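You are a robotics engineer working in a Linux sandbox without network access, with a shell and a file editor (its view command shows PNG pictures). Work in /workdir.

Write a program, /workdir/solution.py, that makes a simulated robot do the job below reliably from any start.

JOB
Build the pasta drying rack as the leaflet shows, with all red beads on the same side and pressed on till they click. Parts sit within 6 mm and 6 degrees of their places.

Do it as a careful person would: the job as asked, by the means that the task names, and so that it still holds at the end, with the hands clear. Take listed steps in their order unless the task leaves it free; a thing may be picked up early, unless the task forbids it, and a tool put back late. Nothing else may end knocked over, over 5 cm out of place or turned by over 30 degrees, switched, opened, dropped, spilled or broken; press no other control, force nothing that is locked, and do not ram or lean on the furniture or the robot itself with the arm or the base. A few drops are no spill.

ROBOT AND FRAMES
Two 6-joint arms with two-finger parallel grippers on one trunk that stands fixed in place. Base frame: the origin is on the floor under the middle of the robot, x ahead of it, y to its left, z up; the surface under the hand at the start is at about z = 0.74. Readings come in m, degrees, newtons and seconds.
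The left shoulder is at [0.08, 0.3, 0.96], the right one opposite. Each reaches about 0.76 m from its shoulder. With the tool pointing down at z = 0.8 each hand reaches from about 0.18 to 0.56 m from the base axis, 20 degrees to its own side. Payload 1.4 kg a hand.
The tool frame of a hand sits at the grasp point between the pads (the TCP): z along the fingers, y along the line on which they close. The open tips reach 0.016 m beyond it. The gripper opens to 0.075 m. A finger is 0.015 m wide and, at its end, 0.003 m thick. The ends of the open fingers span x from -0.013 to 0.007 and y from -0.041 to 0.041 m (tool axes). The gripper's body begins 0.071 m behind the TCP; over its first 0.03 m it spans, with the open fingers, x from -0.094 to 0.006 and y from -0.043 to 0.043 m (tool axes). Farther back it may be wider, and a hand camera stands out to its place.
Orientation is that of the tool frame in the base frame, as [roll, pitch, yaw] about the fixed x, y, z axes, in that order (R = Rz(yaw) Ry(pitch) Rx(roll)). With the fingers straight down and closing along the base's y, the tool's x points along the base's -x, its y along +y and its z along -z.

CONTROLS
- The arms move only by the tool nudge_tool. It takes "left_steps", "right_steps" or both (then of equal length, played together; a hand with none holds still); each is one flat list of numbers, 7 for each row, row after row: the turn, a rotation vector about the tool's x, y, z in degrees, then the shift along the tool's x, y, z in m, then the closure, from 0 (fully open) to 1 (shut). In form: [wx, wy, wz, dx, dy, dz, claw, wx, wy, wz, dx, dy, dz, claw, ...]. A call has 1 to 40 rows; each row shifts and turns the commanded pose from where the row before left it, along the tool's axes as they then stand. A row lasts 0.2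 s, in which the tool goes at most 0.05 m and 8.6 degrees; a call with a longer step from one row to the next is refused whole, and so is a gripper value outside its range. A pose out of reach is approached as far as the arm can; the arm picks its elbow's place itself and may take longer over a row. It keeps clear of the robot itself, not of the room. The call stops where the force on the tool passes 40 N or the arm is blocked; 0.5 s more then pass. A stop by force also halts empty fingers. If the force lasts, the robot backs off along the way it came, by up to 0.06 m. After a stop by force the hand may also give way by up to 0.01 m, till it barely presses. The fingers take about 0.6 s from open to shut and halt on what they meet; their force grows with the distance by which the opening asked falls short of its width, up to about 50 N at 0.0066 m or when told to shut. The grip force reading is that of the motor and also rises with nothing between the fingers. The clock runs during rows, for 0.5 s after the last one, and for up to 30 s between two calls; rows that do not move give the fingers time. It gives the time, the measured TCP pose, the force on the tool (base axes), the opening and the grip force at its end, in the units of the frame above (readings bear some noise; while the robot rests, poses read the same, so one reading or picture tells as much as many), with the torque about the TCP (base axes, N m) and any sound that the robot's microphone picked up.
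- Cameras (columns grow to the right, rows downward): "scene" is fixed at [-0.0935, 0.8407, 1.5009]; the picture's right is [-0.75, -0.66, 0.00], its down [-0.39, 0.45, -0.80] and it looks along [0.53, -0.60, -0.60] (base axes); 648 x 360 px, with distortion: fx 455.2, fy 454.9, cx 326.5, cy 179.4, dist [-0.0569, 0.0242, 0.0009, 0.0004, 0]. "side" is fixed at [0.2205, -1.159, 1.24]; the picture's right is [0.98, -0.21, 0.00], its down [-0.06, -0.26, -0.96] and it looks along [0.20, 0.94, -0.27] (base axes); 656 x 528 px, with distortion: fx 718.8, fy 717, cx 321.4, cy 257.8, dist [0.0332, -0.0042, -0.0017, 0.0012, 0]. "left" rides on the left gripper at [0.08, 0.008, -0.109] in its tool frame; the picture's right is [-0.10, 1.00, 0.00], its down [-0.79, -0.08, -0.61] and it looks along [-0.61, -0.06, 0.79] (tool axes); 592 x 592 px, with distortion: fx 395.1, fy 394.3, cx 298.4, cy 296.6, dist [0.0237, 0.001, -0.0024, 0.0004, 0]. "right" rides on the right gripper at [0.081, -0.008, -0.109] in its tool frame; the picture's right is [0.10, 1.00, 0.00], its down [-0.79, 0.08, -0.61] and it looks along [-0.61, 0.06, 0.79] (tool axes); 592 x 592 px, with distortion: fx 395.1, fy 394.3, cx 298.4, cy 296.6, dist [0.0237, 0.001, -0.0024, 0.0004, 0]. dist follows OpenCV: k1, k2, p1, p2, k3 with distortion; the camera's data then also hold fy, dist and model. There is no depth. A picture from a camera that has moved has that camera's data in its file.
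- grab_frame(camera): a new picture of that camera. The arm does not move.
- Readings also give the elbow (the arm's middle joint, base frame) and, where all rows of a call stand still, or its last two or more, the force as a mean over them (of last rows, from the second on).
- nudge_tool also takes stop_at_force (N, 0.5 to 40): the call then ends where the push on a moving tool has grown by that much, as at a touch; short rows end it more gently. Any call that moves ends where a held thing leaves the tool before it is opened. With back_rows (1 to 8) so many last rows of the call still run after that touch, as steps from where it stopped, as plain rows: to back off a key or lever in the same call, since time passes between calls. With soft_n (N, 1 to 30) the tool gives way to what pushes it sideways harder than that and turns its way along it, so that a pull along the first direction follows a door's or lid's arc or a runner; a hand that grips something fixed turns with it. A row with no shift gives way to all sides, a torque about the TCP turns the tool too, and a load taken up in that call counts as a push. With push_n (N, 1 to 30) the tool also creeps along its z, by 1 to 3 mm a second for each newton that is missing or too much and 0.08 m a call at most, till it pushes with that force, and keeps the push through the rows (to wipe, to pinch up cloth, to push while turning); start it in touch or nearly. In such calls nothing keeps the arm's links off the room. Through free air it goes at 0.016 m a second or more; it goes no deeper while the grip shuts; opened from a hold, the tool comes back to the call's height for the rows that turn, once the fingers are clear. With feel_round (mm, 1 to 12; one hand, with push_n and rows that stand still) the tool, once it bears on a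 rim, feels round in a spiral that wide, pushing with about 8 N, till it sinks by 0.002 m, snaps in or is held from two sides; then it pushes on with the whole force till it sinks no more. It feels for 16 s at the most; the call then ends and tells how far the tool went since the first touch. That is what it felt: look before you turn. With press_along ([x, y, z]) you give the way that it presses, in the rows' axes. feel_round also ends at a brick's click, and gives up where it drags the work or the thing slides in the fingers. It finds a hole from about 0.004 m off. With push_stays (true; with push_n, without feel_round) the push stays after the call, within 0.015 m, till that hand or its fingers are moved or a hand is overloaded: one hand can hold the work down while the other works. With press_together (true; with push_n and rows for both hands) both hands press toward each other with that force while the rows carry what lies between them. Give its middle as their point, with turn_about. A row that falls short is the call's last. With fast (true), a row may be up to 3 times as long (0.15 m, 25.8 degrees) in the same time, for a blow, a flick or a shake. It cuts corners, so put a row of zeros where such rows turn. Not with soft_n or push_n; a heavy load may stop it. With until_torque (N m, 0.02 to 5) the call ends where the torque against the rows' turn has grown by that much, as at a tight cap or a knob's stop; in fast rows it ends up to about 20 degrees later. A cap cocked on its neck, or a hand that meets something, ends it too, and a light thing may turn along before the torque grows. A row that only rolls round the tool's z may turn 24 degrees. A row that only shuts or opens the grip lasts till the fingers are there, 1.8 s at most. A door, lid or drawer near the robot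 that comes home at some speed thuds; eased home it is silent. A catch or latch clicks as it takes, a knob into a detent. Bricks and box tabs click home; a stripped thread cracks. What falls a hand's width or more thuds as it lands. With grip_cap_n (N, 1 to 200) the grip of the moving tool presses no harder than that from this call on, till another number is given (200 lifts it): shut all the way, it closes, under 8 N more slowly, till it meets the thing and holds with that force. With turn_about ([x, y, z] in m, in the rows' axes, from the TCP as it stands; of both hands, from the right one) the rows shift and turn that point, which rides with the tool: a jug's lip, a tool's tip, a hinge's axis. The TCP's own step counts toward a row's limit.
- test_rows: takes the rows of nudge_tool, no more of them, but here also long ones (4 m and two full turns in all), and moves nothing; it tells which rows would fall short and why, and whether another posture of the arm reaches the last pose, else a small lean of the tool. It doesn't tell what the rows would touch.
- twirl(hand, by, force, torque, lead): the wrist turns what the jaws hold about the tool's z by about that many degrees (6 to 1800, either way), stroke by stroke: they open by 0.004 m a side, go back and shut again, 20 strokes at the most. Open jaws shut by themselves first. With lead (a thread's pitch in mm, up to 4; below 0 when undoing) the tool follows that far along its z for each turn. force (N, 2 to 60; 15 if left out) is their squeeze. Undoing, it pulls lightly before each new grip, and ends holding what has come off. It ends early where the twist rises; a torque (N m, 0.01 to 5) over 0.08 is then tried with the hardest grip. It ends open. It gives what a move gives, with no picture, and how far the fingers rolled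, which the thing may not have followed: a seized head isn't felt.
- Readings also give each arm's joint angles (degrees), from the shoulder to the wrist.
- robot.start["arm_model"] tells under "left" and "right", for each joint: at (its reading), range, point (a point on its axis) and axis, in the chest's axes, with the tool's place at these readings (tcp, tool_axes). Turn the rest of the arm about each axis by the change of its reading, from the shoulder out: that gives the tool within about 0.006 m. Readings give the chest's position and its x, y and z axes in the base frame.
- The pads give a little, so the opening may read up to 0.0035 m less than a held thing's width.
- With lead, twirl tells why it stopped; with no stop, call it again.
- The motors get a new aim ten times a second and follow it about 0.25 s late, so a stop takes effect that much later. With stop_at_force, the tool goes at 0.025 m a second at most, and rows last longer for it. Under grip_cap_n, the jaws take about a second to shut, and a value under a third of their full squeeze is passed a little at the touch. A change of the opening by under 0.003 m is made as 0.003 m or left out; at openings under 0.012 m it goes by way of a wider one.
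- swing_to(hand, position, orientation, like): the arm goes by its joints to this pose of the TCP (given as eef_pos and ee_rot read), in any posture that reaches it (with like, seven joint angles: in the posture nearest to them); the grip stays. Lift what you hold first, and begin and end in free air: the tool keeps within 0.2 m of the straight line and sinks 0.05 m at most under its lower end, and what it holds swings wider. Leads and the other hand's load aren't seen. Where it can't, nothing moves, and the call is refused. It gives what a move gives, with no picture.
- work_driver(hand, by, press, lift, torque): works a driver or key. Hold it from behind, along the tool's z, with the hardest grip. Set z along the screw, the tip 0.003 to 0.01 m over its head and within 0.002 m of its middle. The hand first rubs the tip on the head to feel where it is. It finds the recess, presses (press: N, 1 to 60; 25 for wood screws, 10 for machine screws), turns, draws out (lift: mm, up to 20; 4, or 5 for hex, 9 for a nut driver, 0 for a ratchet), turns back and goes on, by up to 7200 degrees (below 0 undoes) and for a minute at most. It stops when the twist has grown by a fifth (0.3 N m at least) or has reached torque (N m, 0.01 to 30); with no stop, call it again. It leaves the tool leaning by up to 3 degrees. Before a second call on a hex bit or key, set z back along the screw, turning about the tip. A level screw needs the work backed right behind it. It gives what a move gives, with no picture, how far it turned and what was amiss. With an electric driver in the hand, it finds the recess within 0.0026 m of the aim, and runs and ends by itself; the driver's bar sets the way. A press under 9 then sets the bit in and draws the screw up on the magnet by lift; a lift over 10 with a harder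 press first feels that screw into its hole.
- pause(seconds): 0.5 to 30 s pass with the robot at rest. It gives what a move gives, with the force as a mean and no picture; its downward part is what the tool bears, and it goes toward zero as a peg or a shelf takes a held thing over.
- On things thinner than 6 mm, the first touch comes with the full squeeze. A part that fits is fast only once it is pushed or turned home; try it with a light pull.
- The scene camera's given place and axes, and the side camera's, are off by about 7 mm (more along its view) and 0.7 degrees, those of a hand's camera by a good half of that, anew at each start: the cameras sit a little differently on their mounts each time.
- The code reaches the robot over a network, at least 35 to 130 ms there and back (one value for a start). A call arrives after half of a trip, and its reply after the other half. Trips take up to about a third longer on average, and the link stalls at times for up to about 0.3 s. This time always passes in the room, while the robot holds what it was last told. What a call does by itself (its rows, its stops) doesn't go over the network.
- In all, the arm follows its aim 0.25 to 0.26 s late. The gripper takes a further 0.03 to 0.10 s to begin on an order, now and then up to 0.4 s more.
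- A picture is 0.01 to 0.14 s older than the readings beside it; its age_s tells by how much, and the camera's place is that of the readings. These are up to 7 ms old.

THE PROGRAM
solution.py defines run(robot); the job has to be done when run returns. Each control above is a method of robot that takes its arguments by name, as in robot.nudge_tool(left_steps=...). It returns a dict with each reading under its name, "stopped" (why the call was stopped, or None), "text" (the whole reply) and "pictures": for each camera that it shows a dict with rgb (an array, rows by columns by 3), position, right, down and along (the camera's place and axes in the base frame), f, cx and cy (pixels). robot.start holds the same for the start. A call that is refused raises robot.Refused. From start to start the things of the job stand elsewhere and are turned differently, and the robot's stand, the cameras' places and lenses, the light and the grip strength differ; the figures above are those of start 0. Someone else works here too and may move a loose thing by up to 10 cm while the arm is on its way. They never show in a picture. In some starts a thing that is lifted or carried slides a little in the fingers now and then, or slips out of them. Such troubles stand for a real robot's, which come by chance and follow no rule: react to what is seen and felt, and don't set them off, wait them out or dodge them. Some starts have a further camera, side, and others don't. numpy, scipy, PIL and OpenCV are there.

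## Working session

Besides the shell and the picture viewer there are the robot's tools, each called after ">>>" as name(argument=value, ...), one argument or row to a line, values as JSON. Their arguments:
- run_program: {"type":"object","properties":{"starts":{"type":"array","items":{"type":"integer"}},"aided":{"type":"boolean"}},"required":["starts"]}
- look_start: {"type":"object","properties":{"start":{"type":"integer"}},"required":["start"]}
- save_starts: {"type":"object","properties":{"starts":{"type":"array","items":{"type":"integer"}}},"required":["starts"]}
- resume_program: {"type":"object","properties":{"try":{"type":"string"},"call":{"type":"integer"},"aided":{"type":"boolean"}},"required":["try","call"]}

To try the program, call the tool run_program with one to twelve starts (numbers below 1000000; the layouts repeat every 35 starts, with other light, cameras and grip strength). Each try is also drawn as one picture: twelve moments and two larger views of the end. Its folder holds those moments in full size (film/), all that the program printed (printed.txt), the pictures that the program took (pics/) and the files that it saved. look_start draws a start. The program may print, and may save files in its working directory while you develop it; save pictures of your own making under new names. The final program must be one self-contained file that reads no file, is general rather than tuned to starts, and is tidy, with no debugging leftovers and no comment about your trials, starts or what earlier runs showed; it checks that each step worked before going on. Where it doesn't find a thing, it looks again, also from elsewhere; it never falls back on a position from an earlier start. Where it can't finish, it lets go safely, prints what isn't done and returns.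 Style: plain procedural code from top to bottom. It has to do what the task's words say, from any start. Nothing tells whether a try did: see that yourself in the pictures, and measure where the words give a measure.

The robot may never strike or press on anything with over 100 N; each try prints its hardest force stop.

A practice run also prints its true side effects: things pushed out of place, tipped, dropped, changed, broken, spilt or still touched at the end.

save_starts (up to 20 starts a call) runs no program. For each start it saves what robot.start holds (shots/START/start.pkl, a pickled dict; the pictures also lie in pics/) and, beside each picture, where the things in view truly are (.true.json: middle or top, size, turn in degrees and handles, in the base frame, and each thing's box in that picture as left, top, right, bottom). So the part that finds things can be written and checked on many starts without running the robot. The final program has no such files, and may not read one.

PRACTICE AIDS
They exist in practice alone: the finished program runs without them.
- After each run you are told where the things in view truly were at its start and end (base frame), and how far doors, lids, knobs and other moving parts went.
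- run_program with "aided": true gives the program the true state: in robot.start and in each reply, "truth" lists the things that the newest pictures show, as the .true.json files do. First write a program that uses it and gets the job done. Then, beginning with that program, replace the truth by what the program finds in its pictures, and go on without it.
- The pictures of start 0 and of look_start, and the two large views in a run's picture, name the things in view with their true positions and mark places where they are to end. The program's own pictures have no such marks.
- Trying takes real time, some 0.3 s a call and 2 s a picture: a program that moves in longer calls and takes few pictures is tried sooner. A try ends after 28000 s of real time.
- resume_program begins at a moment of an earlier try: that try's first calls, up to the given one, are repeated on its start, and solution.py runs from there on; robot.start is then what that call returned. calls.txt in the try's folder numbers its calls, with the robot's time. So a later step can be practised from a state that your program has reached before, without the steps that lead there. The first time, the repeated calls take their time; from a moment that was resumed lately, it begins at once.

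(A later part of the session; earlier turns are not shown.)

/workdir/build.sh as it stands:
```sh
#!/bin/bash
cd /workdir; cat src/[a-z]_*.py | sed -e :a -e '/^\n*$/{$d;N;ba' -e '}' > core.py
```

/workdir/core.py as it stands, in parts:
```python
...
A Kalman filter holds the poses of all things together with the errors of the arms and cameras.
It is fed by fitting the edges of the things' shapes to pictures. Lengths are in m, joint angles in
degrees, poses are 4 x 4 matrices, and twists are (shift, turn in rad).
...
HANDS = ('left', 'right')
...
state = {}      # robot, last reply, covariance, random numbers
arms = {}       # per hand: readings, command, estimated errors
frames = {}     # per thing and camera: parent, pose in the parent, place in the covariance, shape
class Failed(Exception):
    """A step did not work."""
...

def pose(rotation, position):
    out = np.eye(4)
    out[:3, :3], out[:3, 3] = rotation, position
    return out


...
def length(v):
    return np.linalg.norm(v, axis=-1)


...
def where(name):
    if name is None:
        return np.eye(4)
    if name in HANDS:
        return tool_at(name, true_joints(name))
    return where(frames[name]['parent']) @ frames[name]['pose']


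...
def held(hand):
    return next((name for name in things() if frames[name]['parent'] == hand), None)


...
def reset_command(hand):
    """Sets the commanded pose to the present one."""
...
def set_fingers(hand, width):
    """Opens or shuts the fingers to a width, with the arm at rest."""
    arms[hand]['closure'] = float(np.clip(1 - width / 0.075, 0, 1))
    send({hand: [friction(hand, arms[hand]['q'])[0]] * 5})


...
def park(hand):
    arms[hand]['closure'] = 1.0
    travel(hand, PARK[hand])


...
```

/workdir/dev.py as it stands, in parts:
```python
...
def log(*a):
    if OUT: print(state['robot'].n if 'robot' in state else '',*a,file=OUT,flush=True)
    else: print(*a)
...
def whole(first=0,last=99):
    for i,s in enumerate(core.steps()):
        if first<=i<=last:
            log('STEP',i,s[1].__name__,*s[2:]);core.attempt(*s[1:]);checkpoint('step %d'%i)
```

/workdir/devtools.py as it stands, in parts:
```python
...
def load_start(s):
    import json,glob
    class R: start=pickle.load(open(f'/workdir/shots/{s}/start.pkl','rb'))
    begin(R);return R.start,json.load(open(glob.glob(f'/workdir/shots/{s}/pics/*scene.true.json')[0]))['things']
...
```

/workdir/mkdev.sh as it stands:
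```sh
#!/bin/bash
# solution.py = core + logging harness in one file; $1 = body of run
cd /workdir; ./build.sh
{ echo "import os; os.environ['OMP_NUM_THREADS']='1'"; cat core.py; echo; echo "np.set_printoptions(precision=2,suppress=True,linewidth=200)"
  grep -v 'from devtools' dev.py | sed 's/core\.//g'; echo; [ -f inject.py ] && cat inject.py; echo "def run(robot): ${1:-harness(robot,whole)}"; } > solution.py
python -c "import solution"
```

```bash
cd /workdir; python - <<'E'
import pickle,numpy as np
plan={101:('upright',0,.8),102:('upright',1,.35),106:('upright',1,.9),107:('tray',0,.9),108:('tray',1,.5),109:('tray',2,.6),
      110:('rod',0,.9),112:('rod',1,.4),113:('rod',1,1.),114:('bead',0,1.),115:('bead',1,.4),117:('bead',1,1.)}
D=[]
for s,p in plan.items():
    st=pickle.load(open(f'shots/{s}/start.pkl','rb'))
    D.append(([float(x) for c in ('scene',) for x in list(st['pictures'][c]['position'])+list(st['pictures'][c]['along'])],p))
K=np.array([d[0] for d in D]);print('least key distance',min(np.linalg.norm(a-b) for i,a in enumerate(K) for b in K[:i]))
open('inject_drop.py','w').write('PLAN='+repr(D)+'''
_glide=glide;SEEN={'n':0,'done':False}
def glide(hand,path):
    kind,k,share=SEEN['plan'];name=held(hand)
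    if name and name.startswith(kind) and 'taken from' in frames[name] and not SEEN['done']:
        SEEN['n']+=1
        if SEEN['n']==k+1:
            SEEN['done']=True;_glide(hand,path[:max(1,int(len(path)*share))]);log('INJECT',name,where(name)[:3,3])
            set_fingers(hand,arms[hand]['width']+.006);set_fingers(hand,0);reset_command(hand)
            raise Failed('the arm was stopped: injected')
    _glide(hand,path)
def test():
    P=state['robot'].start['pictures']['scene'];key=np.r_[P['position'],P['along']];SEEN['plan']=min(PLAN,key=lambda e:length(key-e[0]))[1];log('PLAN',SEEN['plan'])
    whole(0,{'upright':3,'tray':4}.get(SEEN['plan'][0],3))
    if SEEN['plan'][0] in('rod','bead'): whole(5,5)
    if SEEN['plan'][0]=='bead': whole(11,11)
    for h in HANDS: park(h)
''')
E
cp inject_drop.py inject.py; ./mkdev.sh "harness(robot,test)"; rm inject.py; python -c "import solution; print(solution.test, len(solution.PLAN))"
```

```text
least key distance 0.13490574487396748
<function test at 0x7fe29fe99120> 12
```

>>> run_program(
  starts=[101,102,106,107,108,109,110,112,113,114,115,117],
  aided=true,
)

```text
start 101: the program ran to its end; ended at 669 s after 213 calls; force stops 0; side effects: none; picture: runs/048_start101/film.png
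truly, at the start (base frame, m): pasta rack foot middle [0.628, -0.017, 0.766], turned -96.0 degrees; flour tray middle [0.728, 0.496, 0.749], turned 70.0 degrees; rack upright middle [0.628, 0.274, 0.867], turned -77.0 degrees; rack upright middle [0.642, 0.211, 0.867], turned -77.0 degrees; drying rod middle [0.566, -0.249, 0.763], turned -81.0 degrees; drying rod middle [0.572, -0.289, 0.763], turned -81.0 degrees; drying rod middle [0.579, -0.328, 0.763], turned -81.0 degrees; drying rod middle [0.585, -0.368, 0.763], turned -81.0 degrees; drying rod middle [0.591, -0.407, 0.763], turned -81.0 degrees; drying rod middle [0.597, -0.447, 0.763], turned -81.0 degrees; end bead middle [0.475, 0.134, 0.757], turned 178.0 degrees; end bead middle [0.473, 0.08, 0.757], turned 178.0 degrees; end bead middle [0.472, 0.026, 0.757], turned 178.0 degrees; end bead middle [0.471, -0.028, 0.757], turned 178.0 degrees; end bead middle [0.47, -0.082, 0.757], turned 178.0 degrees; end bead middle [0.47, -0.136, 0.757], turned -1.0 degrees
truly, at the end (base frame, m): pasta rack foot middle [0.632, -0.017, 0.766], turned -93.0 degrees; flour tray middle [0.728, 0.496, 0.749], turned 70.0 degrees; rack upright middle [0.628, 0.273, 0.867], turned -77.0 degrees; rack upright middle [0.641, 0.211, 0.867], turned -77.0 degrees; drying rod middle [0.566, -0.249, 0.763], turned -81.0 degrees; drying rod middle [0.572, -0.289, 0.763], turned -81.0 degrees; drying rod middle [0.579, -0.328, 0.763], turned -81.0 degrees; drying rod middle [0.585, -0.368, 0.763], turned -81.0 degrees; drying rod middle [0.591, -0.407, 0.763], turned -81.0 degrees; drying rod middle [0.597, -0.447, 0.763], turned -81.0 degrees; end bead middle [0.475, 0.134, 0.757], turned 178.0 degrees; end bead middle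 [0.473, 0.08, 0.757], turned 178.0 degrees; end bead middle [0.472, 0.026, 0.757], turned 178.0 degrees; end bead middle [0.471, -0.028, 0.757], turned 178.0 degrees; end bead middle [0.47, -0.082, 0.757], turned 178.0 degrees; end bead middle [0.47, -0.136, 0.757], turned -1.0 degrees

start 102: the program ran to its end; ended at 712 s after 223 calls; force stops 0; side effects: none; picture: runs/048_start102/film.png
truly, at the start (base frame, m): pasta rack foot middle [0.508, 0.037, 0.766], turned 99.0 degrees; flour tray middle [0.639, 0.446, 0.749], turned 179.0 degrees; rack upright middle [0.541, 0.304, 0.867], turned -84.0 degrees; rack upright middle [0.548, 0.24, 0.867], turned -84.0 degrees; drying rod middle [0.5, -0.167, 0.763], turned -104.0 degrees; drying rod middle [0.49, -0.206, 0.763], turned -104.0 degrees; drying rod middle [0.48, -0.245, 0.763], turned -104.0 degrees; drying rod middle [0.471, -0.284, 0.763], turned -104.0 degrees; drying rod middle [0.461, -0.322, 0.763], turned -104.0 degrees; drying rod middle [0.451, -0.361, 0.763], turned -104.0 degrees; end bead middle [0.312, 0.184, 0.757], turned -168.0 degrees; end bead middle [0.324, 0.131, 0.757], turned -168.0 degrees; end bead middle [0.336, 0.079, 0.757], turned -168.0 degrees; end bead middle [0.347, 0.026, 0.757], turned -168.0 degrees; end bead middle [0.359, -0.027, 0.757], turned -168.0 degrees; end bead middle [0.372, -0.079, 0.757], turned 13.0 degrees
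truly, at the end (base frame, m): pasta rack foot middle [0.555, 0.049, 0.766], turned 93.0 degrees; flour tray middle [0.639, 0.446, 0.749], turned 179.0 degrees; rack upright middle [0.541, 0.304, 0.867], turned -84.0 degrees; rack upright middle [0.643, 0.146, 0.887], turned -95.0 degrees; drying rod middle [0.5, -0.167, 0.763], turned -104.0 degrees; drying rod middle [0.49, -0.206, 0.763], turned -104.0 degrees; drying rod middle [0.48, -0.245, 0.763], turned -104.0 degrees; drying rod middle [0.471, -0.284, 0.763], turned -104.0 degrees; drying rod middle [0.461, -0.322, 0.763], turned -104.0 degrees; drying rod middle [0.451, -0.361, 0.763], turned -104.0 degrees; end bead middle [0.312, 0.184, 0.757], turned -168.0 degrees; end bead middle [0.324, 0.131, 0.757], turned -168.0 degrees; end bead middle [0.336, 0.079, 0.757], turned -168.0 degrees; end bead middle [0.347, 0.026, 0.757], turned -168.0 degrees; end bead middle [0.359, -0.027, 0.757], turned -168.0 degrees; end bead middle [0.372, -0.079, 0.757], turned 13.0 degrees

start 106: the program ran to its end; ended at 395 s after 164 calls; force stops 0; side effects: tallarin bead on the floor; picture: runs/048_start106/film.png
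truly, at the start (base frame, m): pasta rack foot middle [0.58, -0.013, 0.766], turned 87.0 degrees; flour tray middle [0.499, 0.494, 0.749], turned -41.0 degrees; rack upright middle [0.514, 0.3, 0.867], turned -103.0 degrees; rack upright middle [0.5, 0.238, 0.867], turned -103.0 degrees; drying rod middle [0.549, -0.216, 0.763], turned -102.0 degrees; drying rod middle [0.54, -0.255, 0.763], turned -102.0 degrees; drying rod middle [0.532, -0.294, 0.763], turned -102.0 degrees; drying rod middle [0.523, -0.333, 0.763], turned -102.0 degrees; drying rod middle [0.515, -0.372, 0.763], turned -102.0 degrees; drying rod middle [0.507, -0.411, 0.763], turned -102.0 degrees; end bead middle [0.403, 0.133, 0.757], turned 171.0 degrees; end bead middle [0.395, 0.08, 0.757], turned 171.0 degrees; end bead middle [0.386, 0.026, 0.757], turned 171.0 degrees; end bead middle [0.378, -0.027, 0.757], turned 171.0 degrees; end bead middle [0.37, -0.08, 0.757], turned 171.0 degrees; end bead middle [0.363, -0.134, 0.757], turned -8.0 degrees
truly, at the end (base frame, m): pasta rack foot middle [0.576, 0.006, 0.766], turned 82.0 degrees; flour tray middle [0.499, 0.494, 0.749], turned -41.0 degrees; rack upright middle [0.562, -0.098, 0.873], turned -98.0 degrees; rack upright middle [0.59, 0.11, 0.873], turned -98.0 degrees; drying rod middle [0.548, -0.211, 0.766], turned -99.0 degrees; drying rod middle [0.54, -0.255, 0.763], turned -102.0 degrees; drying rod middle [0.532, -0.294, 0.763], turned -102.0 degrees; drying rod middle [0.523, -0.333, 0.763], turned -102.0 degrees; drying rod middle [0.515, -0.372, 0.763], turned -102.0 degrees; drying rod middle [0.507, -0.411, 0.763], turned -102.0 degrees; end bead middle [0.403, 0.133, 0.757], turned 170.0 degrees; end bead middle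 [0.394, 0.08, 0.757], turned 170.0 degrees; end bead middle [0.386, 0.026, 0.758], turned 6.0 degrees; end bead middle [0.377, -0.027, 0.758], turned -7.0 degrees; end bead middle [0.358, -0.135, 0.757], turned 172.0 degrees

start 107: the program ran to its end; ended at 414 s after 198 calls; force stops 0; side effects: none; picture: runs/048_start107/film.png
truly, at the start (base frame, m): pasta rack foot middle [0.584, 0.116, 0.766], turned -105.0 degrees; flour tray middle [0.559, 0.541, 0.749], turned 29.0 degrees; rack upright middle [0.55, 0.377, 0.867], turned -90.0 degrees; rack upright middle [0.55, 0.313, 0.867], turned -90.0 degrees; drying rod middle [0.497, -0.147, 0.763], turned -73.0 degrees; drying rod middle [0.508, -0.186, 0.763], turned -73.0 degrees; drying rod middle [0.52, -0.224, 0.763], turned -73.0 degrees; drying rod middle [0.531, -0.262, 0.763], turned -73.0 degrees; drying rod middle [0.543, -0.301, 0.763], turned -73.0 degrees; drying rod middle [0.555, -0.339, 0.763], turned -73.0 degrees; end bead middle [0.39, 0.213, 0.757], turned 176.0 degrees; end bead middle [0.387, 0.159, 0.757], turned 176.0 degrees; end bead middle [0.384, 0.105, 0.757], turned 176.0 degrees; end bead middle [0.381, 0.052, 0.757], turned 176.0 degrees; end bead middle [0.377, -0.002, 0.757], turned 176.0 degrees; end bead middle [0.375, -0.056, 0.757], turned -3.0 degrees
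truly, at the end (base frame, m): pasta rack foot middle [0.587, 0.095, 0.766], turned -94.0 degrees; flour tray middle [0.588, 0.095, 0.767], turned -94.0 degrees; rack upright middle [0.581, -0.01, 0.873], turned -93.0 degrees; rack upright middle [0.594, 0.199, 0.873], turned -94.0 degrees; drying rod middle [0.497, -0.147, 0.763], turned -73.0 degrees; drying rod middle [0.508, -0.186, 0.763], turned -73.0 degrees; drying rod middle [0.52, -0.224, 0.763], turned -73.0 degrees; drying rod middle [0.531, -0.262, 0.763], turned -73.0 degrees; drying rod middle [0.543, -0.301, 0.763], turned -73.0 degrees; drying rod middle [0.555, -0.339, 0.763], turned -73.0 degrees; end bead middle [0.39, 0.213, 0.757], turned 176.0 degrees; end bead middle [0.387, 0.159, 0.757], turned 176.0 degrees; end bead middle [0.384, 0.105, 0.757], turned 176.0 degrees; end bead middle [0.381, 0.052, 0.757], turned 176.0 degrees; end bead middle [0.377, -0.002, 0.757], turned 176.0 degrees; end bead middle [0.375, -0.056, 0.757], turned -3.0 degrees

start 108: the program ran to its end; ended at 831 s after 274 calls; force stops 0; side effects: none; picture: runs/048_start108/film.png
truly, at the start (base frame, m): pasta rack foot middle [0.563, 0.044, 0.766], turned -96.0 degrees; flour tray middle [0.511, 0.496, 0.749], turned 32.0 degrees; rack upright middle [0.565, 0.327, 0.867], turned -60.0 degrees; rack upright middle [0.597, 0.272, 0.867], turned -60.0 degrees; drying rod middle [0.498, -0.193, 0.763], turned -91.0 degrees; drying rod middle [0.497, -0.233, 0.763], turned -91.0 degrees; drying rod middle [0.496, -0.273, 0.763], turned -91.0 degrees; drying rod middle [0.495, -0.313, 0.763], turned -91.0 degrees; drying rod middle [0.495, -0.353, 0.763], turned -91.0 degrees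; drying rod middle [0.494, -0.393, 0.763], turned -91.0 degrees; end bead middle [0.412, 0.268, 0.757], turned 172.0 degrees; end bead middle [0.405, 0.214, 0.757], turned 172.0 degrees; end bead middle [0.398, 0.161, 0.757], turned 172.0 degrees; end bead middle [0.391, 0.107, 0.757], turned 172.0 degrees; end bead middle [0.384, 0.054, 0.757], turned 172.0 degrees; end bead middle [0.378, 0.0, 0.757], turned -7.0 degrees
truly, at the end (base frame, m): pasta rack foot middle [0.563, 0.044, 0.766], turned -96.0 degrees; rack upright middle [0.553, -0.061, 0.873], turned -96.0 degrees; rack upright middle [0.574, 0.148, 0.873], turned -96.0 degrees; drying rod middle [0.498, -0.193, 0.763], turned -91.0 degrees; drying rod middle [0.497, -0.233, 0.763], turned -91.0 degrees; drying rod middle [0.496, -0.273, 0.763], turned -91.0 degrees; drying rod middle [0.495, -0.313, 0.763], turned -91.0 degrees; drying rod middle [0.495, -0.353, 0.763], turned -91.0 degrees; drying rod middle [0.494, -0.393, 0.763], turned -91.0 degrees; end bead middle [0.412, 0.268, 0.758], turned 171.0 degrees; end bead middle [0.405, 0.214, 0.758], turned 171.0 degrees; end bead middle [0.402, 0.185, 0.757], turned 175.0 degrees; end bead middle [0.398, 0.159, 0.758], turned 104.0 degrees; end bead middle [0.384, 0.054, 0.757], turned 172.0 degrees; end bead middle [0.378, 0.0, 0.757], turned -7.0 degrees

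start 109: the program ran to its end; ended at 497 s after 195 calls; force stops 0; side effects: none; picture: runs/048_start109/film.png
truly, at the start (base frame, m): pasta rack foot middle [0.517, 0.115, 0.766], turned -109.0 degrees; flour tray middle [0.442, 0.553, 0.749], turned 145.0 degrees; rack upright middle [0.478, 0.393, 0.867], turned -89.0 degrees; rack upright middle [0.48, 0.329, 0.867], turned -89.0 degrees; drying rod middle [0.528, -0.139, 0.763], turned -92.0 degrees; drying rod middle [0.527, -0.179, 0.763], turned -92.0 degrees; drying rod middle [0.525, -0.219, 0.763], turned -92.0 degrees; drying rod middle [0.524, -0.259, 0.763], turned -92.0 degrees; drying rod middle [0.522, -0.299, 0.763], turned -92.0 degrees; drying rod middle [0.52, -0.339, 0.763], turned -92.0 degrees; end bead middle [0.33, 0.241, 0.757], turned 176.0 degrees; end bead middle [0.327, 0.187, 0.757], turned 176.0 degrees; end bead middle [0.323, 0.133, 0.757], turned 176.0 degrees; end bead middle [0.319, 0.079, 0.757], turned 176.0 degrees; end bead middle [0.316, 0.026, 0.757], turned 176.0 degrees; end bead middle [0.314, -0.028, 0.757], turned -3.0 degrees
truly, at the end (base frame, m): pasta rack foot middle [0.528, 0.099, 0.766], turned -94.0 degrees; flour tray middle [0.528, 0.099, 0.767], turned 86.0 degrees; rack upright middle [0.52, -0.006, 0.873], turned -94.0 degrees; rack upright middle [0.536, 0.203, 0.873], turned -94.0 degrees; drying rod middle [0.528, -0.139, 0.763], turned -92.0 degrees; drying rod middle [0.527, -0.179, 0.763], turned -92.0 degrees; drying rod middle [0.525, -0.219, 0.763], turned -92.0 degrees; drying rod middle [0.524, -0.259, 0.763], turned -92.0 degrees; drying rod middle [0.522, -0.299, 0.763], turned -92.0 degrees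; drying rod middle [0.52, -0.339, 0.763], turned -92.0 degrees; end bead middle [0.33, 0.241, 0.757], turned 176.0 degrees; end bead middle [0.327, 0.187, 0.757], turned 176.0 degrees; end bead middle [0.323, 0.133, 0.757], turned 176.0 degrees; end bead middle [0.319, 0.079, 0.757], turned 176.0 degrees; end bead middle [0.316, 0.026, 0.757], turned 176.0 degrees; end bead middle [0.314, -0.028, 0.757], turned -3.0 degrees

start 110: the program ran to its end; ended at 458 s after 219 calls; force stops 0; side effects: none; picture: runs/048_start110/film.png
truly, at the start (base frame, m): pasta rack foot middle [0.573, 0.106, 0.766], turned -63.0 degrees; flour tray middle [0.622, 0.549, 0.749], turned 2.0 degrees; rack upright middle [0.523, 0.394, 0.867], turned -83.0 degrees; rack upright middle [0.532, 0.331, 0.867], turned -83.0 degrees; drying rod middle [0.552, -0.126, 0.763], turned -106.0 degrees; drying rod middle [0.541, -0.164, 0.763], turned -106.0 degrees; drying rod middle [0.53, -0.203, 0.763], turned -106.0 degrees; drying rod middle [0.518, -0.241, 0.763], turned -106.0 degrees; drying rod middle [0.507, -0.28, 0.763], turned -106.0 degrees; drying rod middle [0.496, -0.318, 0.763], turned -106.0 degrees; end bead middle [0.402, 0.255, 0.757], turned 177.0 degrees; end bead middle [0.399, 0.201, 0.757], turned 177.0 degrees; end bead middle [0.396, 0.147, 0.757], turned 177.0 degrees; end bead middle [0.393, 0.093, 0.757], turned 177.0 degrees; end bead middle [0.391, 0.039, 0.757], turned 177.0 degrees; end bead middle [0.389, -0.014, 0.757], turned -2.0 degrees
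truly, at the end (base frame, m): pasta rack foot middle [0.589, 0.114, 0.766], turned -88.0 degrees; flour tray middle [0.622, 0.549, 0.749], turned 2.0 degrees; rack upright middle [0.592, 0.012, 0.873], turned -88.0 degrees; rack upright middle [0.586, 0.219, 0.873], turned -88.0 degrees; drying rod middle [0.552, -0.126, 0.763], turned -106.0 degrees; drying rod middle [0.689, 0.119, 0.972], turned 2.0 degrees; drying rod middle [0.529, -0.203, 0.763], turned -106.0 degrees; drying rod middle [0.518, -0.241, 0.763], turned -106.0 degrees; drying rod middle [0.507, -0.28, 0.763], turned -106.0 degrees; drying rod middle [0.496, -0.318, 0.763], turned -106.0 degrees; end bead middle [0.402, 0.255, 0.757], turned 177.0 degrees; end bead middle [0.399, 0.201, 0.757], turned 177.0 degrees; end bead middle [0.396, 0.147, 0.757], turned 177.0 degrees; end bead middle [0.393, 0.093, 0.757], turned 177.0 degrees; end bead middle [0.391, 0.039, 0.757], turned 177.0 degrees; end bead middle [0.389, -0.014, 0.757], turned -2.0 degrees

start 112: the program ran to its end; ended at 592 s after 252 calls; force stops 0; side effects: none; picture: runs/048_start112/film.png
truly, at the start (base frame, m): pasta rack foot middle [0.602, 0.061, 0.766], turned -176.0 degrees; flour tray middle [0.524, 0.589, 0.749], turned -14.0 degrees; rack upright middle [0.57, 0.392, 0.867], turned -72.0 degrees; rack upright middle [0.59, 0.331, 0.867], turned -72.0 degrees; drying rod middle [0.531, -0.117, 0.763], turned -112.0 degrees; drying rod middle [0.516, -0.154, 0.763], turned -112.0 degrees; drying rod middle [0.5, -0.191, 0.763], turned -112.0 degrees; drying rod middle [0.485, -0.228, 0.763], turned -112.0 degrees; drying rod middle [0.47, -0.265, 0.763], turned -112.0 degrees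; drying rod middle [0.455, -0.302, 0.763], turned -112.0 degrees; end bead middle [0.378, 0.304, 0.757], turned -177.0 degrees; end bead middle [0.382, 0.251, 0.757], turned -177.0 degrees; end bead middle [0.386, 0.197, 0.757], turned -177.0 degrees; end bead middle [0.389, 0.143, 0.757], turned -177.0 degrees; end bead middle [0.393, 0.089, 0.757], turned -177.0 degrees; end bead middle [0.398, 0.035, 0.757], turned 4.0 degrees
truly, at the end (base frame, m): pasta rack foot middle [0.606, 0.088, 0.766], turned -97.0 degrees; flour tray middle [0.524, 0.589, 0.749], turned -14.0 degrees; rack upright middle [0.619, 0.192, 0.873], turned -97.0 degrees; rack upright middle [0.593, -0.016, 0.873], turned -97.0 degrees; drying rod middle [0.535, -0.117, 0.763], turned -88.0 degrees; drying rod middle [0.516, -0.154, 0.763], turned -112.0 degrees; drying rod middle [0.5, -0.191, 0.763], turned -112.0 degrees; drying rod middle [0.485, -0.228, 0.763], turned -112.0 degrees; drying rod middle [0.47, -0.265, 0.763], turned -112.0 degrees; drying rod middle [0.455, -0.302, 0.763], turned -112.0 degrees; end bead middle [0.378, 0.304, 0.757], turned -177.0 degrees; end bead middle [0.382, 0.251, 0.757], turned -177.0 degrees; end bead middle [0.386, 0.197, 0.757], turned -177.0 degrees; end bead middle [0.389, 0.143, 0.757], turned -177.0 degrees; end bead middle [0.393, 0.089, 0.757], turned -177.0 degrees; end bead middle [0.398, 0.035, 0.757], turned 4.0 degrees

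start 113: the program ran to its end; ended at 565 s after 243 calls; force stops 0; side effects: none; picture: runs/048_start113/film.png
truly, at the start (base frame, m): pasta rack foot middle [0.666, 0.017, 0.766], turned -81.0 degrees; flour tray middle [0.555, 0.446, 0.749], turned -178.0 degrees; rack upright middle [0.635, 0.293, 0.867], turned -84.0 degrees; rack upright middle [0.642, 0.229, 0.867], turned -84.0 degrees; drying rod middle [0.534, -0.212, 0.763], turned -78.0 degrees; drying rod middle [0.543, -0.251, 0.763], turned -78.0 degrees; drying rod middle [0.552, -0.29, 0.763], turned -78.0 degrees; drying rod middle [0.56, -0.329, 0.763], turned -78.0 degrees; drying rod middle [0.569, -0.368, 0.763], turned -78.0 degrees; drying rod middle [0.577, -0.408, 0.763], turned -78.0 degrees; end bead middle [0.464, 0.155, 0.757], turned -172.0 degrees; end bead middle [0.472, 0.101, 0.757], turned -172.0 degrees; end bead middle [0.48, 0.048, 0.757], turned -172.0 degrees; end bead middle [0.488, -0.005, 0.757], turned -172.0 degrees; end bead middle [0.496, -0.059, 0.757], turned -172.0 degrees; end bead middle [0.505, -0.112, 0.757], turned 9.0 degrees
truly, at the end (base frame, m): pasta rack foot middle [0.654, 0.022, 0.766], turned -87.0 degrees; flour tray middle [0.555, 0.446, 0.749], turned -178.0 degrees; rack upright middle [0.648, 0.126, 0.873], turned -87.0 degrees; rack upright middle [0.661, -0.084, 0.873], turned -87.0 degrees; drying rod middle [0.775, -0.286, 0.749], turned -179.0 degrees; drying rod middle [0.543, -0.252, 0.763], turned -77.0 degrees; drying rod middle [0.552, -0.291, 0.763], turned -77.0 degrees; drying rod middle [0.56, -0.33, 0.763], turned -77.0 degrees; drying rod middle [0.569, -0.369, 0.763], turned -77.0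 degrees; drying rod middle [0.578, -0.408, 0.763], turned -77.0 degrees; end bead middle [0.464, 0.155, 0.757], turned -172.0 degrees; end bead middle [0.472, 0.101, 0.757], turned -172.0 degrees; end bead middle [0.48, 0.048, 0.757], turned -172.0 degrees; end bead middle [0.488, -0.005, 0.757], turned -172.0 degrees; end bead middle [0.496, -0.059, 0.757], turned -172.0 degrees; end bead middle [0.505, -0.112, 0.757], turned 9.0 degrees

start 114: the program ran to its end; ended at 875 s after 370 calls; force stops 0; side effects: none; picture: runs/048_start114/film.png
truly, at the start (base frame, m): pasta rack foot middle [0.506, 0.1, 0.766], turned -106.0 degrees; flour tray middle [0.482, 0.593, 0.749], turned 41.0 degrees; rack upright middle [0.457, 0.375, 0.867], turned -68.0 degrees; rack upright middle [0.481, 0.316, 0.867], turned -68.0 degrees; drying rod middle [0.354, -0.095, 0.763], turned -88.0 degrees; drying rod middle [0.355, -0.135, 0.763], turned -88.0 degrees; drying rod middle [0.356, -0.175, 0.763], turned -88.0 degrees; drying rod middle [0.358, -0.215, 0.763], turned -88.0 degrees; drying rod middle [0.359, -0.255, 0.763], turned -88.0 degrees; drying rod middle [0.36, -0.295, 0.763], turned -88.0 degrees; end bead middle [0.261, 0.277, 0.757], turned -178.0 degrees; end bead middle [0.263, 0.223, 0.757], turned -178.0 degrees; end bead middle [0.265, 0.169, 0.757], turned -178.0 degrees; end bead middle [0.268, 0.115, 0.757], turned -178.0 degrees; end bead middle [0.27, 0.061, 0.757], turned -178.0 degrees; end bead middle [0.274, 0.007, 0.757], turned 3.0 degrees
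truly, at the end (base frame, m): pasta rack foot middle [0.522, 0.092, 0.766], turned -95.0 degrees; flour tray middle [0.482, 0.593, 0.749], turned 41.0 degrees; rack upright middle [0.531, 0.196, 0.873], turned -94.0 degrees; rack upright middle [0.514, -0.013, 0.873], turned -94.0 degrees; drying rod middle [0.354, -0.095, 0.763], turned -88.0 degrees; drying rod middle [0.622, 0.081, 0.972], turned -5.0 degrees; drying rod middle [0.356, -0.175, 0.763], turned -88.0 degrees; drying rod middle [0.358, -0.215, 0.763], turned -88.0 degrees; drying rod middle [0.359, -0.255, 0.763], turned -88.0 degrees; drying rod middle [0.36, -0.295, 0.763], turned -88.0 degrees; end bead middle [0.633, 0.209, 0.972], turned 175.0 degrees; end bead middle [0.27, 0.115, 0.758], turned 5.0 degrees; end bead middle [0.272, 0.061, 0.758], turned 5.0 degrees; end bead middle [0.274, 0.007, 0.757], turned 3.0 degrees; socket block middle [0.469, 0.346, 0.758], turned -68.0 degrees; rod rest middle [0.362, -0.195, 0.751], turned -88.0 degrees

start 115: the program ran to its end; ended at 726 s after 335 calls; force stops 0; side effects: none; picture: runs/048_start115/film.png
truly, at the start (base frame, m): pasta rack foot middle [0.505, 0.139, 0.766], turned -81.0 degrees; flour tray middle [0.609, 0.61, 0.749], turned -92.0 degrees; rack upright middle [0.536, 0.419, 0.867], turned -94.0 degrees; rack upright middle [0.531, 0.355, 0.867], turned -94.0 degrees; drying rod middle [0.537, -0.1, 0.763], turned -92.0 degrees; drying rod middle [0.536, -0.14, 0.763], turned -92.0 degrees; drying rod middle [0.535, -0.18, 0.763], turned -92.0 degrees; drying rod middle [0.534, -0.22, 0.763], turned -92.0 degrees; drying rod middle [0.532, -0.26, 0.763], turned -92.0 degrees; drying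 rod middle [0.531, -0.3, 0.763], turned -92.0 degrees; end bead middle [0.33, 0.294, 0.757], turned -180.0 degrees; end bead middle [0.331, 0.24, 0.757], turned -180.0 degrees; end bead middle [0.332, 0.186, 0.757], turned -180.0 degrees; end bead middle [0.332, 0.132, 0.757], turned -180.0 degrees; end bead middle [0.333, 0.078, 0.757], turned -180.0 degrees; end bead middle [0.335, 0.024, 0.757], turned 1.0 degrees
truly, at the end (base frame, m): pasta rack foot middle [0.528, 0.114, 0.766], turned -94.0 degrees; flour tray middle [0.609, 0.61, 0.749], turned -92.0 degrees; rack upright middle [0.536, 0.218, 0.873], turned -94.0 degrees; rack upright middle [0.521, 0.009, 0.873], turned -94.0 degrees; drying rod middle [0.628, 0.104, 0.972], turned -4.0 degrees; drying rod middle [0.536, -0.14, 0.763], turned -92.0 degrees; drying rod middle [0.535, -0.18, 0.763], turned -92.0 degrees; drying rod middle [0.534, -0.22, 0.763], turned -92.0 degrees; drying rod middle [0.532, -0.26, 0.763], turned -92.0 degrees; drying rod middle [0.531, -0.3, 0.763], turned -92.0 degrees; end bead middle [0.33, 0.294, 0.757], turned -180.0 degrees; end bead middle [0.401, 0.301, 0.75], turned 100.0 degrees; end bead middle [0.332, 0.186, 0.757], turned -180.0 degrees; end bead middle [0.332, 0.132, 0.757], turned -180.0 degrees; end bead middle [0.637, 0.232, 0.972], turned 176.0 degrees; end bead middle [0.335, 0.024, 0.758], turned 2.0 degrees

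start 117: the program ran to its end; ended at 857 s after 363 calls; force stops 0; side effects: none; picture: runs/048_start117/film.png
truly, at the start (base frame, m): pasta rack foot middle [0.477, -0.072, 0.766], turned -97.0 degrees; flour tray middle [0.405, 0.401, 0.749], turned -34.0 degrees; rack upright middle [0.481, 0.217, 0.867], turned -80.0 degrees; rack upright middle [0.493, 0.154, 0.867], turned -80.0 degrees; drying rod middle [0.429, -0.289, 0.763], turned -84.0 degrees; drying rod middle [0.433, -0.329, 0.763], turned -84.0 degrees; drying rod middle [0.438, -0.368, 0.763], turned -84.0 degrees; drying rod middle [0.442, -0.408, 0.763], turned -84.0 degrees; drying rod middle [0.446, -0.448, 0.763], turned -84.0 degrees; drying rod middle [0.451, -0.488, 0.763], turned -84.0 degrees; end bead middle [0.294, 0.171, 0.757], turned -177.0 degrees; end bead middle [0.298, 0.118, 0.757], turned -177.0 degrees; end bead middle [0.301, 0.064, 0.757], turned -177.0 degrees; end bead middle [0.305, 0.01, 0.757], turned -177.0 degrees; end bead middle [0.309, -0.044, 0.757], turned -177.0 degrees; end bead middle [0.313, -0.098, 0.757], turned 4.0 degrees
truly, at the end (base frame, m): pasta rack foot middle [0.493, -0.063, 0.766], turned -97.0 degrees; flour tray middle [0.405, 0.401, 0.749], turned -34.0 degrees; rack upright middle [0.506, 0.04, 0.873], turned -97.0 degrees; rack upright middle [0.48, -0.165, 0.873], turned -97.0 degrees; drying rod middle [0.429, -0.289, 0.763], turned -84.0 degrees; drying rod middle [0.433, -0.329, 0.763], turned -84.0 degrees; drying rod middle [0.438, -0.368, 0.763], turned -84.0 degrees; drying rod middle [0.442, -0.408, 0.763], turned -84.0 degrees; drying rod middle [0.446, -0.448, 0.763], turned -84.0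 degrees; drying rod middle [0.592, -0.074, 0.972], turned -7.0 degrees; end bead middle [0.617, -0.251, 0.752], turned 171.0 degrees; end bead middle [0.298, 0.118, 0.757], turned -177.0 degrees; end bead middle [0.301, 0.064, 0.757], turned -177.0 degrees; end bead middle [0.305, 0.01, 0.757], turned -177.0 degrees; end bead middle [0.309, -0.044, 0.757], turned -177.0 degrees; end bead middle [0.313, -0.098, 0.757], turned 4.0 degrees
```

```bash
cd /workdir; for s in 101 102 106 107 108 109 110 112 113 114 115 117; do echo "== $s"; grep -E "INJECT|TROUBLE|FAILED|Traceback|heard: thud" runs/048_start$s/out.txt | cut -c1-110 | awk '{k=$0; sub(/^[0-9]+ /,"",k); if(k!=p) print; p=k}'; sed -n '/INJECT/,$p' runs/048_start$s/out.txt | grep guess | cut -d' ' -f2- | uniq | tail -3; done
```

```text
== 101
52 INJECT upright 1 [0.64 0.21 0.79]
55 TROUBLE the arm was stopped: injected
98 TROUBLE the upright 1 is not found again
169 TROUBLE the upright 1 is not seen where it should be
211 TROUBLE the upright 1 is not found again
211 FAILED the upright 1 is not found again ['whole', 'attempt', 'attempt', 'recover']
guess upright 1 0.66 [0.64 0.21 0.78]
guess upright 1 0.58 [0.64 0.21 0.78]
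guess upright 1 0.55 [0.64 0.21 0.78]
== 102
55 INJECT upright 1 [0.58 0.16 0.83]
58 TROUBLE the arm was stopped: injected
101 TROUBLE the upright 1 is not found again
221 FAILED the upright 1 is not found again ['whole', 'attempt', 'attempt', 'recover']
guess upright 1 0.66 [0.6  0.15 0.84]
guess upright 1 0.58 [0.6  0.15 0.84]
guess upright 1 0.55 [0.6  0.15 0.84]
== 106
42 INJECT upright 0 [0.6  0.03 0.91]
43    >> heard: thud
44    >> heard: thud, thud, thud
45 TROUBLE the arm was stopped: injected
guess upright 0 0.66 [0.6  0.03 0.92]
guess upright 0 0.58 [0.6  0.03 0.92]
guess upright 0 0.88 [ 0.56 -0.01  0.77]
== 107
138 TROUBLE the tray is not seen where it should be
151 INJECT tray [0.49 0.49 0.78]
154 TROUBLE the arm was stopped: injected
guess tray 0.77 [0.49 0.49 0.74]
== 108
145 INJECT tray [ 0.39 -0.03  1.01]
146    >> heard: thud, thud, thud
148 TROUBLE the arm was stopped: injected
190 TROUBLE the tray is not found again
271 TROUBLE no arm can do it from there
272 FAILED no arm can do it from there ['whole', 'attempt', 'attempt', 'place_tray', 'take_tray', 'tray_plan',
guess tray 0.58 [ 0.39 -0.03  1.02]
guess tray 0.55 [ 0.39 -0.03  1.02]
guess tray 0.56 [ 1.06 -0.14  0.74]
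== 109
142 INJECT tray [0.46 0.1  0.8 ]
145 TROUBLE the arm was stopped: injected
guess tray 0.66 [0.46 0.1  0.8 ]
guess tray 0.58 [0.46 0.1  0.8 ]
guess tray 0.85 [0.46 0.1  0.76]
== 110
137 INJECT rod 4 [ 0.42 -0.13  0.79]
140 TROUBLE the arm was stopped: injected
guess rod 4 0.83 [ 0.42 -0.13  0.76]
== 112
130 INJECT rod 5 [ 0.42 -0.13  0.86]
131    >> heard: thud
133 TROUBLE the arm was stopped: injected
175 TROUBLE the rod 5 is not found again
250 TROUBLE no arm can do it from there
250 FAILED no arm can do it from there ['whole', 'attempt', 'attempt', 'fit_rod', 'take_rod', 'choose']
guess rod 5 0.58 [ 0.42 -0.13  0.86]
guess rod 5 0.55 [ 0.42 -0.13  0.86]
guess rod 5 0.7 [ 0.42 -0.13  0.78]
== 113
154 INJECT rod 5 [ 0.78 -0.37  0.97]
155    >> heard: thud
157 TROUBLE the arm was stopped: injected
201 TROUBLE the rod 5 is not found again
241 TROUBLE no arm can do it from there
241 FAILED no arm can do it from there ['whole', 'attempt', 'attempt', 'fit_rod', 'take_rod', 'choose']
guess rod 5 0.58 [ 0.78 -0.37  0.97]
guess rod 5 0.55 [ 0.78 -0.37  0.97]
guess rod 5 0.73 [ 0.43 -0.27  0.75]
== 114
129 TROUBLE the left camera has no view of the rod 4
221 INJECT bead 1 [0.26 0.22 0.77]
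224 TROUBLE the arm was stopped: injected
261 TROUBLE the bead 1 is not seen where it should be
301 TROUBLE the bead 2 is not seen where it should be
guess strip 0.66 [0.27 0.14 0.74]
guess strip 0.58 [0.27 0.14 0.74]
guess strip 0.85 [0.27 0.14 0.74]
== 115
19 TROUBLE the foot is not seen where it should be
143 TROUBLE the upright 1 is caught on its socket
267 INJECT bead 1 [0.4  0.28 0.8 ]
270 TROUBLE the arm was stopped: injected
guess bead 1 0.66 [0.4  0.28 0.8 ]
guess bead 1 0.69 [0.4  0.3  0.75]
== 117
194 INJECT bead 0 [0.61 0.1  0.97]
195    >> heard: thud
197 TROUBLE the arm was stopped: injected
240 TROUBLE the bead 0 is not found again
361 FAILED the bead 0 is not found again ['whole', 'attempt', 'attempt', 'recover']
guess bead 0 0.66 [0.61 0.1  0.97]
guess bead 0 0.58 [0.61 0.1  0.97]
guess bead 0 0.55 [0.61 0.1  0.97]
```

```bash
cd /workdir; grep -lE "DROPPED|arm was stopped" runs/0{2,3}*/out.txt runs/04[0-6]*/out.txt | while read f; do echo "== $f"; grep -B7 -A1 -m1 -E "DROPPED|arm was stopped" $f | cut -c1-200; done | head -80; ls runs | grep -cE "^0(3[5-9]|40|44)"
```

```text
== runs/029_start26/out.txt
224 16 [-11.5  -2.9  -2.2] [5.5 2.1 0.6] [-1.7 -0.1  0.5 -1.4  2.2 -0.8] [ 0.7 -0.1 -0.  -0.2 -0.6  0.2] 13.6 -13.2
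225    >> heard: snap
225 18 [-13.4  -3.6  -1.7] [6.2 2.1 0.5] [-1.9 -0.1  0.5 -1.7  2.5 -1.1] [ 0.8 -0.  -0.  -0.3 -0.9  0.3] 16.2 -14.1
226 20 [-14.9  -4.3  -2. ] [6.6 2.2 0.3] [-2.2 -0.2  0.6 -2.   3.2 -1.4] [ 0.9 -0.  -0.  -0.3 -1.   0.2] 17.2 -16.4
227    >> stops so far: 1 | stopped in row 2 (left hand): the arm was blocked; the commanded pose is now the measured one
228    >> stops so far: 1
229    >> stops so far: 1
229 FAILED the arm was stopped: stopped in row 2 (left hand): the arm was blocked; the commanded pose is now the measured one ['fit_bead', 'press_on', 'send']
229 CK end t=446 cpu=13
== runs/030_start26/out.txt
224    >> heard: snap
224 16 [-13.4   1.1   0.1] [5.9 3.9 0.5] [-1.1 -0.   0.3 -0.6 -0.6 -0.8] [ 0.7  0.  -0.  -0.4  0.2  0.3] (105, 17.8, 11.8) (56, 6.9, 5.3)
225 17 [-14.2   1.    0.3] [6.5 4.1 0.6] [-1.3 -0.1  0.3 -0.6 -0.5 -0.8] [ 0.7  0.  -0.  -0.4  0.1  0.4] (113, 19.0, 12.7) (60, 7.5, 5.6)
226 18 [-15.    0.9   0.3] [6.7 4.1 0.5] [-1.3 -0.   0.3 -0.8 -0.5 -1. ] [ 0.7  0.   0.  -0.4  0.1  0.3] (119, 20.2, 13.4) (63, 8.0, 5.9)
227    >> stops so far: 1 | stopped in row 2 (left hand): the arm was blocked; the commanded pose is now the measured one
228    >> stops so far: 1
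229    >> stops so far: 1
229 FAILED the arm was stopped: stopped in row 2 (left hand): the arm was blocked; the commanded pose is now the measured one ['fit_bead', 'press_on', 'send']
229 CK end t=447 cpu=11
== runs/033_start7/out.txt
31 STEP 2 fit_upright -1
31 choose 0.44 70
33   look left  holder:0.85/606 d0.6/0.0 upright1:0.82/311 d0.1/0.1
35   look left  holder:0.84/658 d0.1/0.0 upright1:0.84/410 d0.0/0.1
40   look left  holder:0.69/755 d0.1/0.0 upright1:0.69/446 d0.0/0.1
41   width 0.0158
42    >> stopped in row 6 (left hand): the held thing left the tool; the commanded pose is now the measured one
43 TROUBLE the arm was stopped: stopped in row 6 (left hand): the held thing left the tool; the commanded pose is now the measured one
43 CK trouble t=128 cpu=21
== runs/034_start43/out.txt
880   surprise 0.5
882   pushed [ 8.5  0.8 -0.2 -0.2 -0.1  0. ]
884   look rl bead0:0.00/0,0.88/43 d0.3/0.2 foot:0.76/250,0.68/186 d0.2/0.1 upright0:0.74/99,0.51/81 d0.1/0.2 rod5:0.70/35,0.00/0 d0.4/0.1
884   seen [ 7.1  0.7 -1.  -0.2 -0.  -0.1] aim [ 0.9  4.8 -0.2  0.6 -0.1  0.1]
891    >> stops so far: 1 | stopped in row 2 (left hand): the arm was blocked; the commanded pose is now the measured one
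892    >> stops so far: 1
893    >> stops so far: 1
893 TROUBLE the arm was stopped: stopped in row 2 (left hand): the arm was blocked; the commanded pose is now the measured one
893 CK trouble t=2107 cpu=588
== runs/034_start54/out.txt
724   surprise 0.5
726   pushed [ 7.8  0.7 -0.   0.1  0.1 -0.1]
728   look rl bead1:0.00/0,0.77/38 d0.2/0.1 foot:0.72/675,0.76/283 d0.3/0.0 upright1:0.71/406,0.69/104 d0.1/0.0 rod5:0.82/44,0.00/0 d0.3/0.1
728   seen [ 7.   0.  -1.2  0.1  0.2 -0. ] aim [ 1.   4.5  2.7  0.4 -0.1 -0.1]
737    >> stops so far: 1 | stopped in row 2 (left hand): the arm was blocked; the commanded pose is now the measured one
738    >> stops so far: 1
739    >> stops so far: 1
739 TROUBLE the arm was stopped: stopped in row 2 (left hand): the arm was blocked; the commanded pose is now the measured one
739 CK trouble t=1720 cpu=348
== runs/034_start63/out.txt
152   look l tray:0.86/170 d0.2/0.0
154   look l tray:0.79/159 d0.1/0.0
155   width 0.0022
157   look l tray:0.85/132 d0.3/0.1
157 choose 0.12 4
157 tilt 0
161    >> stopped in row 11 (left hand): the held thing left the tool; the commanded pose is now the measured one
162 TROUBLE the arm was stopped: stopped in row 11 (left hand): the held thing left the tool; the commanded pose is now the measured one
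162 CK trouble t=360 cpu=69
== runs/034_start66/out.txt
711   look rl bead0:0.00/0,0.73/36 d2.9/1.0 foot:0.77/198,0.68/344 d0.2/0.0 upright1:0.68/72,0.84/131 d0.1/0.1 rod4:0.69/31,0.00/0 d0.4/0.1
711   seen [ 1.8  1.   0.5  0.1 -0.5  0.6] aim [ 1.9  2.3  2.   0.  -0.2  0.1]
714   look rl bead0:0.00/0,0.66/36 d0.2/1.1 foot:0.75/196,0.72/347 d0.0/0.0 upright1:0.68/72,0.90/128 d0.1/0.1 rod4:0.61/31,0.00/0 d0.4/0.1
714   seen [ 9.2  0.4  0.3 -0.2 -0.3 -0.7]
722    >> stops so far: 1 | stopped in row 2 (left hand): the arm was blocked; the commanded pose is now the measured one
723    >> stops so far: 1
724    >> stops so far: 1
724 TROUBLE the arm was stopped: stopped in row 2 (left hand): the arm was blocked; the commanded pose is now the measured one
724 CK trouble t=1650 cpu=415
== runs/040_start65/out.txt
170   look r upright0:0.64/191 d0.1/0.1 foot:0.73/159 d0.2/0.0
170   12 [ 3.9  2.3 29.9  1.  -1.  -0.1]
170 TROUBLE the upright 0 is caught on its socket
170 CK trouble t=304 cpu=46
171 choose 0.06 1
173    >> stops so far: 1 | stopped in row 4 (left hand): the arm was blocked; the commanded pose is now the measured one
174    >> stops so far: 1
174 TROUBLE the arm was stopped: stopped in row 4 (left hand): the arm was blocked; the commanded pose is now the measured one
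174 CK trouble t=316 cpu=46
40
```

```bash
cd /workdir; sed -n '/STEP 2/,$p' runs/048_start101/out.txt | cut -c1-130 | awk '{k=$0; sub(/^[0-9]+ /,"",k); if(k!=p) print; p=k}' | head -50; sed -n 1,24p src/c_belief.py; sed -n 36,130p src/c_belief.py
```

```text
40 STEP 2 fit_upright -1
40 choose 1.76 82
42   look r holder:0.78/474 d0.3/0.0 upright1:0.75/151 d0.1/0.1
44   look r holder:0.79/526 d0.4/0.0 upright1:0.72/162 d0.0/0.0
49   look r holder:0.80/589 d0.2/0.0 upright1:0.76/183 d0.1/0.1
51   width 0.0156
52 INJECT upright 1 [0.64 0.21 0.79]
55 TROUBLE the arm was stopped: injected
55 CK trouble t=133 cpu=30
55 DROPPED upright 1 [0.65 0.22 0.8 ]
56 CK dropped t=135 cpu=30
61 guess upright 1 0.66 [0.65 0.22 0.8 ]
67 guess upright 1 0.58 [0.65 0.22 0.8 ]
74 guess upright 1 0.55 [0.65 0.22 0.8 ]
98 TROUBLE the upright 1 is not found again
98 CK trouble t=275 cpu=64
102 guess upright 1 0.66 [0.65 0.22 0.8 ]
108 guess upright 1 0.58 [0.65 0.22 0.8 ]
114 guess upright 1 0.55 [0.65 0.22 0.8 ]
138 TROUBLE the upright 1 is not found again
138 CK trouble t=409 cpu=97
142 guess upright 1 0.66 [0.65 0.22 0.8 ]
148 guess upright 1 0.58 [0.65 0.22 0.8 ]
154 guess upright 1 0.55 [0.65 0.22 0.8 ]
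166 guess upright 1 0.56 [0.64 0.21 0.78]
166 choose 1.81 44
169   look r upright1:0.12/142 d0.0/0.0
169 TROUBLE the upright 1 is not seen where it should be
169 CK trouble t=516 cpu=117
173 guess upright 1 0.66 [0.64 0.21 0.78]
180 guess upright 1 0.58 [0.64 0.21 0.78]
187 guess upright 1 0.55 [0.64 0.21 0.78]
211 TROUBLE the upright 1 is not found again
211 CK trouble t=660 cpu=151
211 FAILED the upright 1 is not found again ['whole', 'attempt', 'attempt', 'recover']
211 CK failed t=660 cpu=151
213 CK end t=669 cpu=151
# ---------------------------------------------------------------- the belief about arms, cameras and things

PASSING = np.array([0.1, 0.05, 0.05, 0.1, 0.15, 0.1])      # deviation of the joints' passing errors


def grow_belief(deviations):
    """Makes room for more unknowns and tells where they are."""
    count = len(state['cov'])
    place = slice(count, count + len(deviations))
    state['cov'] = np.pad(state['cov'], (0, len(deviations)))
    state['cov'][place, place] = np.diag(np.square(deviations))
    return place


def put(name, parent, T, deviations, shape=None):
    """Sets a frame's pose in its parent (a frame, a hand or None) and forgets what was known of it."""
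    if name not in frames:
        frames[name] = {'place': grow_belief(deviations), 'shape': shape}
    frames[name].update(parent=parent, pose=T, lost=False)
    state['cov'][frames[name]['place']] = state['cov'][:, frames[name]['place']] = 0
    set_play(name, deviations)
    loosen(name, 1)


def linearised(name):
    """The pose of a frame or hand in the base frame, and its twist as a function of the unknowns."""
    if name is None or name in HANDS:
        J = np.zeros((6, len(state['cov'])))
        if name is None:
            return np.eye(4), J
        chain = links(name, true_joints(name))
        J[:, arms[name]['place']] = screws(chain) @ error_terms(name, arms[name]['q']) * DEG
        return chain[6], J + linearised(name + ' mount')[1]
    T, J = linearised(frames[name]['parent'])
    T = T @ frames[name]['pose']
    J[:, frames[name]['place']] += adjoint(T)
    return T, J


def where(name):
    if name is None:
        return np.eye(4)
    if name in HANDS:
        return tool_at(name, true_joints(name))
    return where(frames[name]['parent']) @ frames[name]['pose']


def relative(name, other):
    """The pose of a frame in another, and its twist in its own axes as a function of the unknowns."""
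    (T, J), (U, K) = linearised(name), linearised(other)
    return inverse(U) @ T, adjoint(inverse(T)) @ (J - K)


def doubt(name, other, point=np.eye(4)):
    """Deviations of a frame fixed on one thing, relative to another thing."""
    H = adjoint(inverse(point)) @ relative(name, other)[1]
    return np.sqrt(np.diag(H @ state['cov'] @ H.T))


def attach(name, parent):
    """Lets a frame ride on another parent from now on."""
    T, H = relative(name, parent)
    change = np.eye(len(state['cov']))
    change[frames[name]['place']] = H
    state['cov'] = change @ state['cov'] @ change.T
    frames[name].update(parent=parent, pose=T)


def correct(step):
    for arm in arms.values():
        arm['errors'] = arm['errors'] + step[arm['place']]
    for frame in frames.values():
        frame['pose'] = frame['pose'] @ from_twist(step[frame['place']])


def insist(name, other, T, deviations, point=np.eye(4)):
    """Takes in that a frame fixed on a thing lies at T in another thing, within so much."""
    now, H = relative(name, other)
    miss = -twist_of(inverse(T) @ now @ point)
    H = adjoint(inverse(point)) @ H
    turn = (inverse(T) @ now @ point)[:3, :3]
    H = np.vstack([turn @ H[:3], turn @ H[3:]])
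    gain = state['cov'] @ H.T @ np.linalg.inv(H @ state['cov'] @ H.T + np.diag(np.square(deviations)))
    correct(gain @ miss)
    state['cov'] = state['cov'] - gain @ H @ state['cov']


def snapshot():
    return state['cov'].copy(), *({name: dict(entry) for name, entry in table.items()} for table in (arms, frames))


def restore(saved):
    state['cov'] = saved[0].copy()
    for table, entries in zip((arms, frames), saved[1:]):
        table.clear()
        table.update({name: dict(entry) for name, entry in entries.items()})


def carrier(name):
    """The hand that a frame rides on, or None."""
    while name is not None and name not in HANDS:
        name = frames[name]['parent']
    return name


def held(hand):
    return next((name for name in things() if frames[name]['parent'] == hand), None)


def in_hand(names):
    return next((name for name in names if carrier(name)), None)


def family(name):
    """A frame and all that ride on it."""
    return [name] + [part for child, frame in frames.items() if frame['parent'] == name for part in family(child)]


def lineage(name):
```

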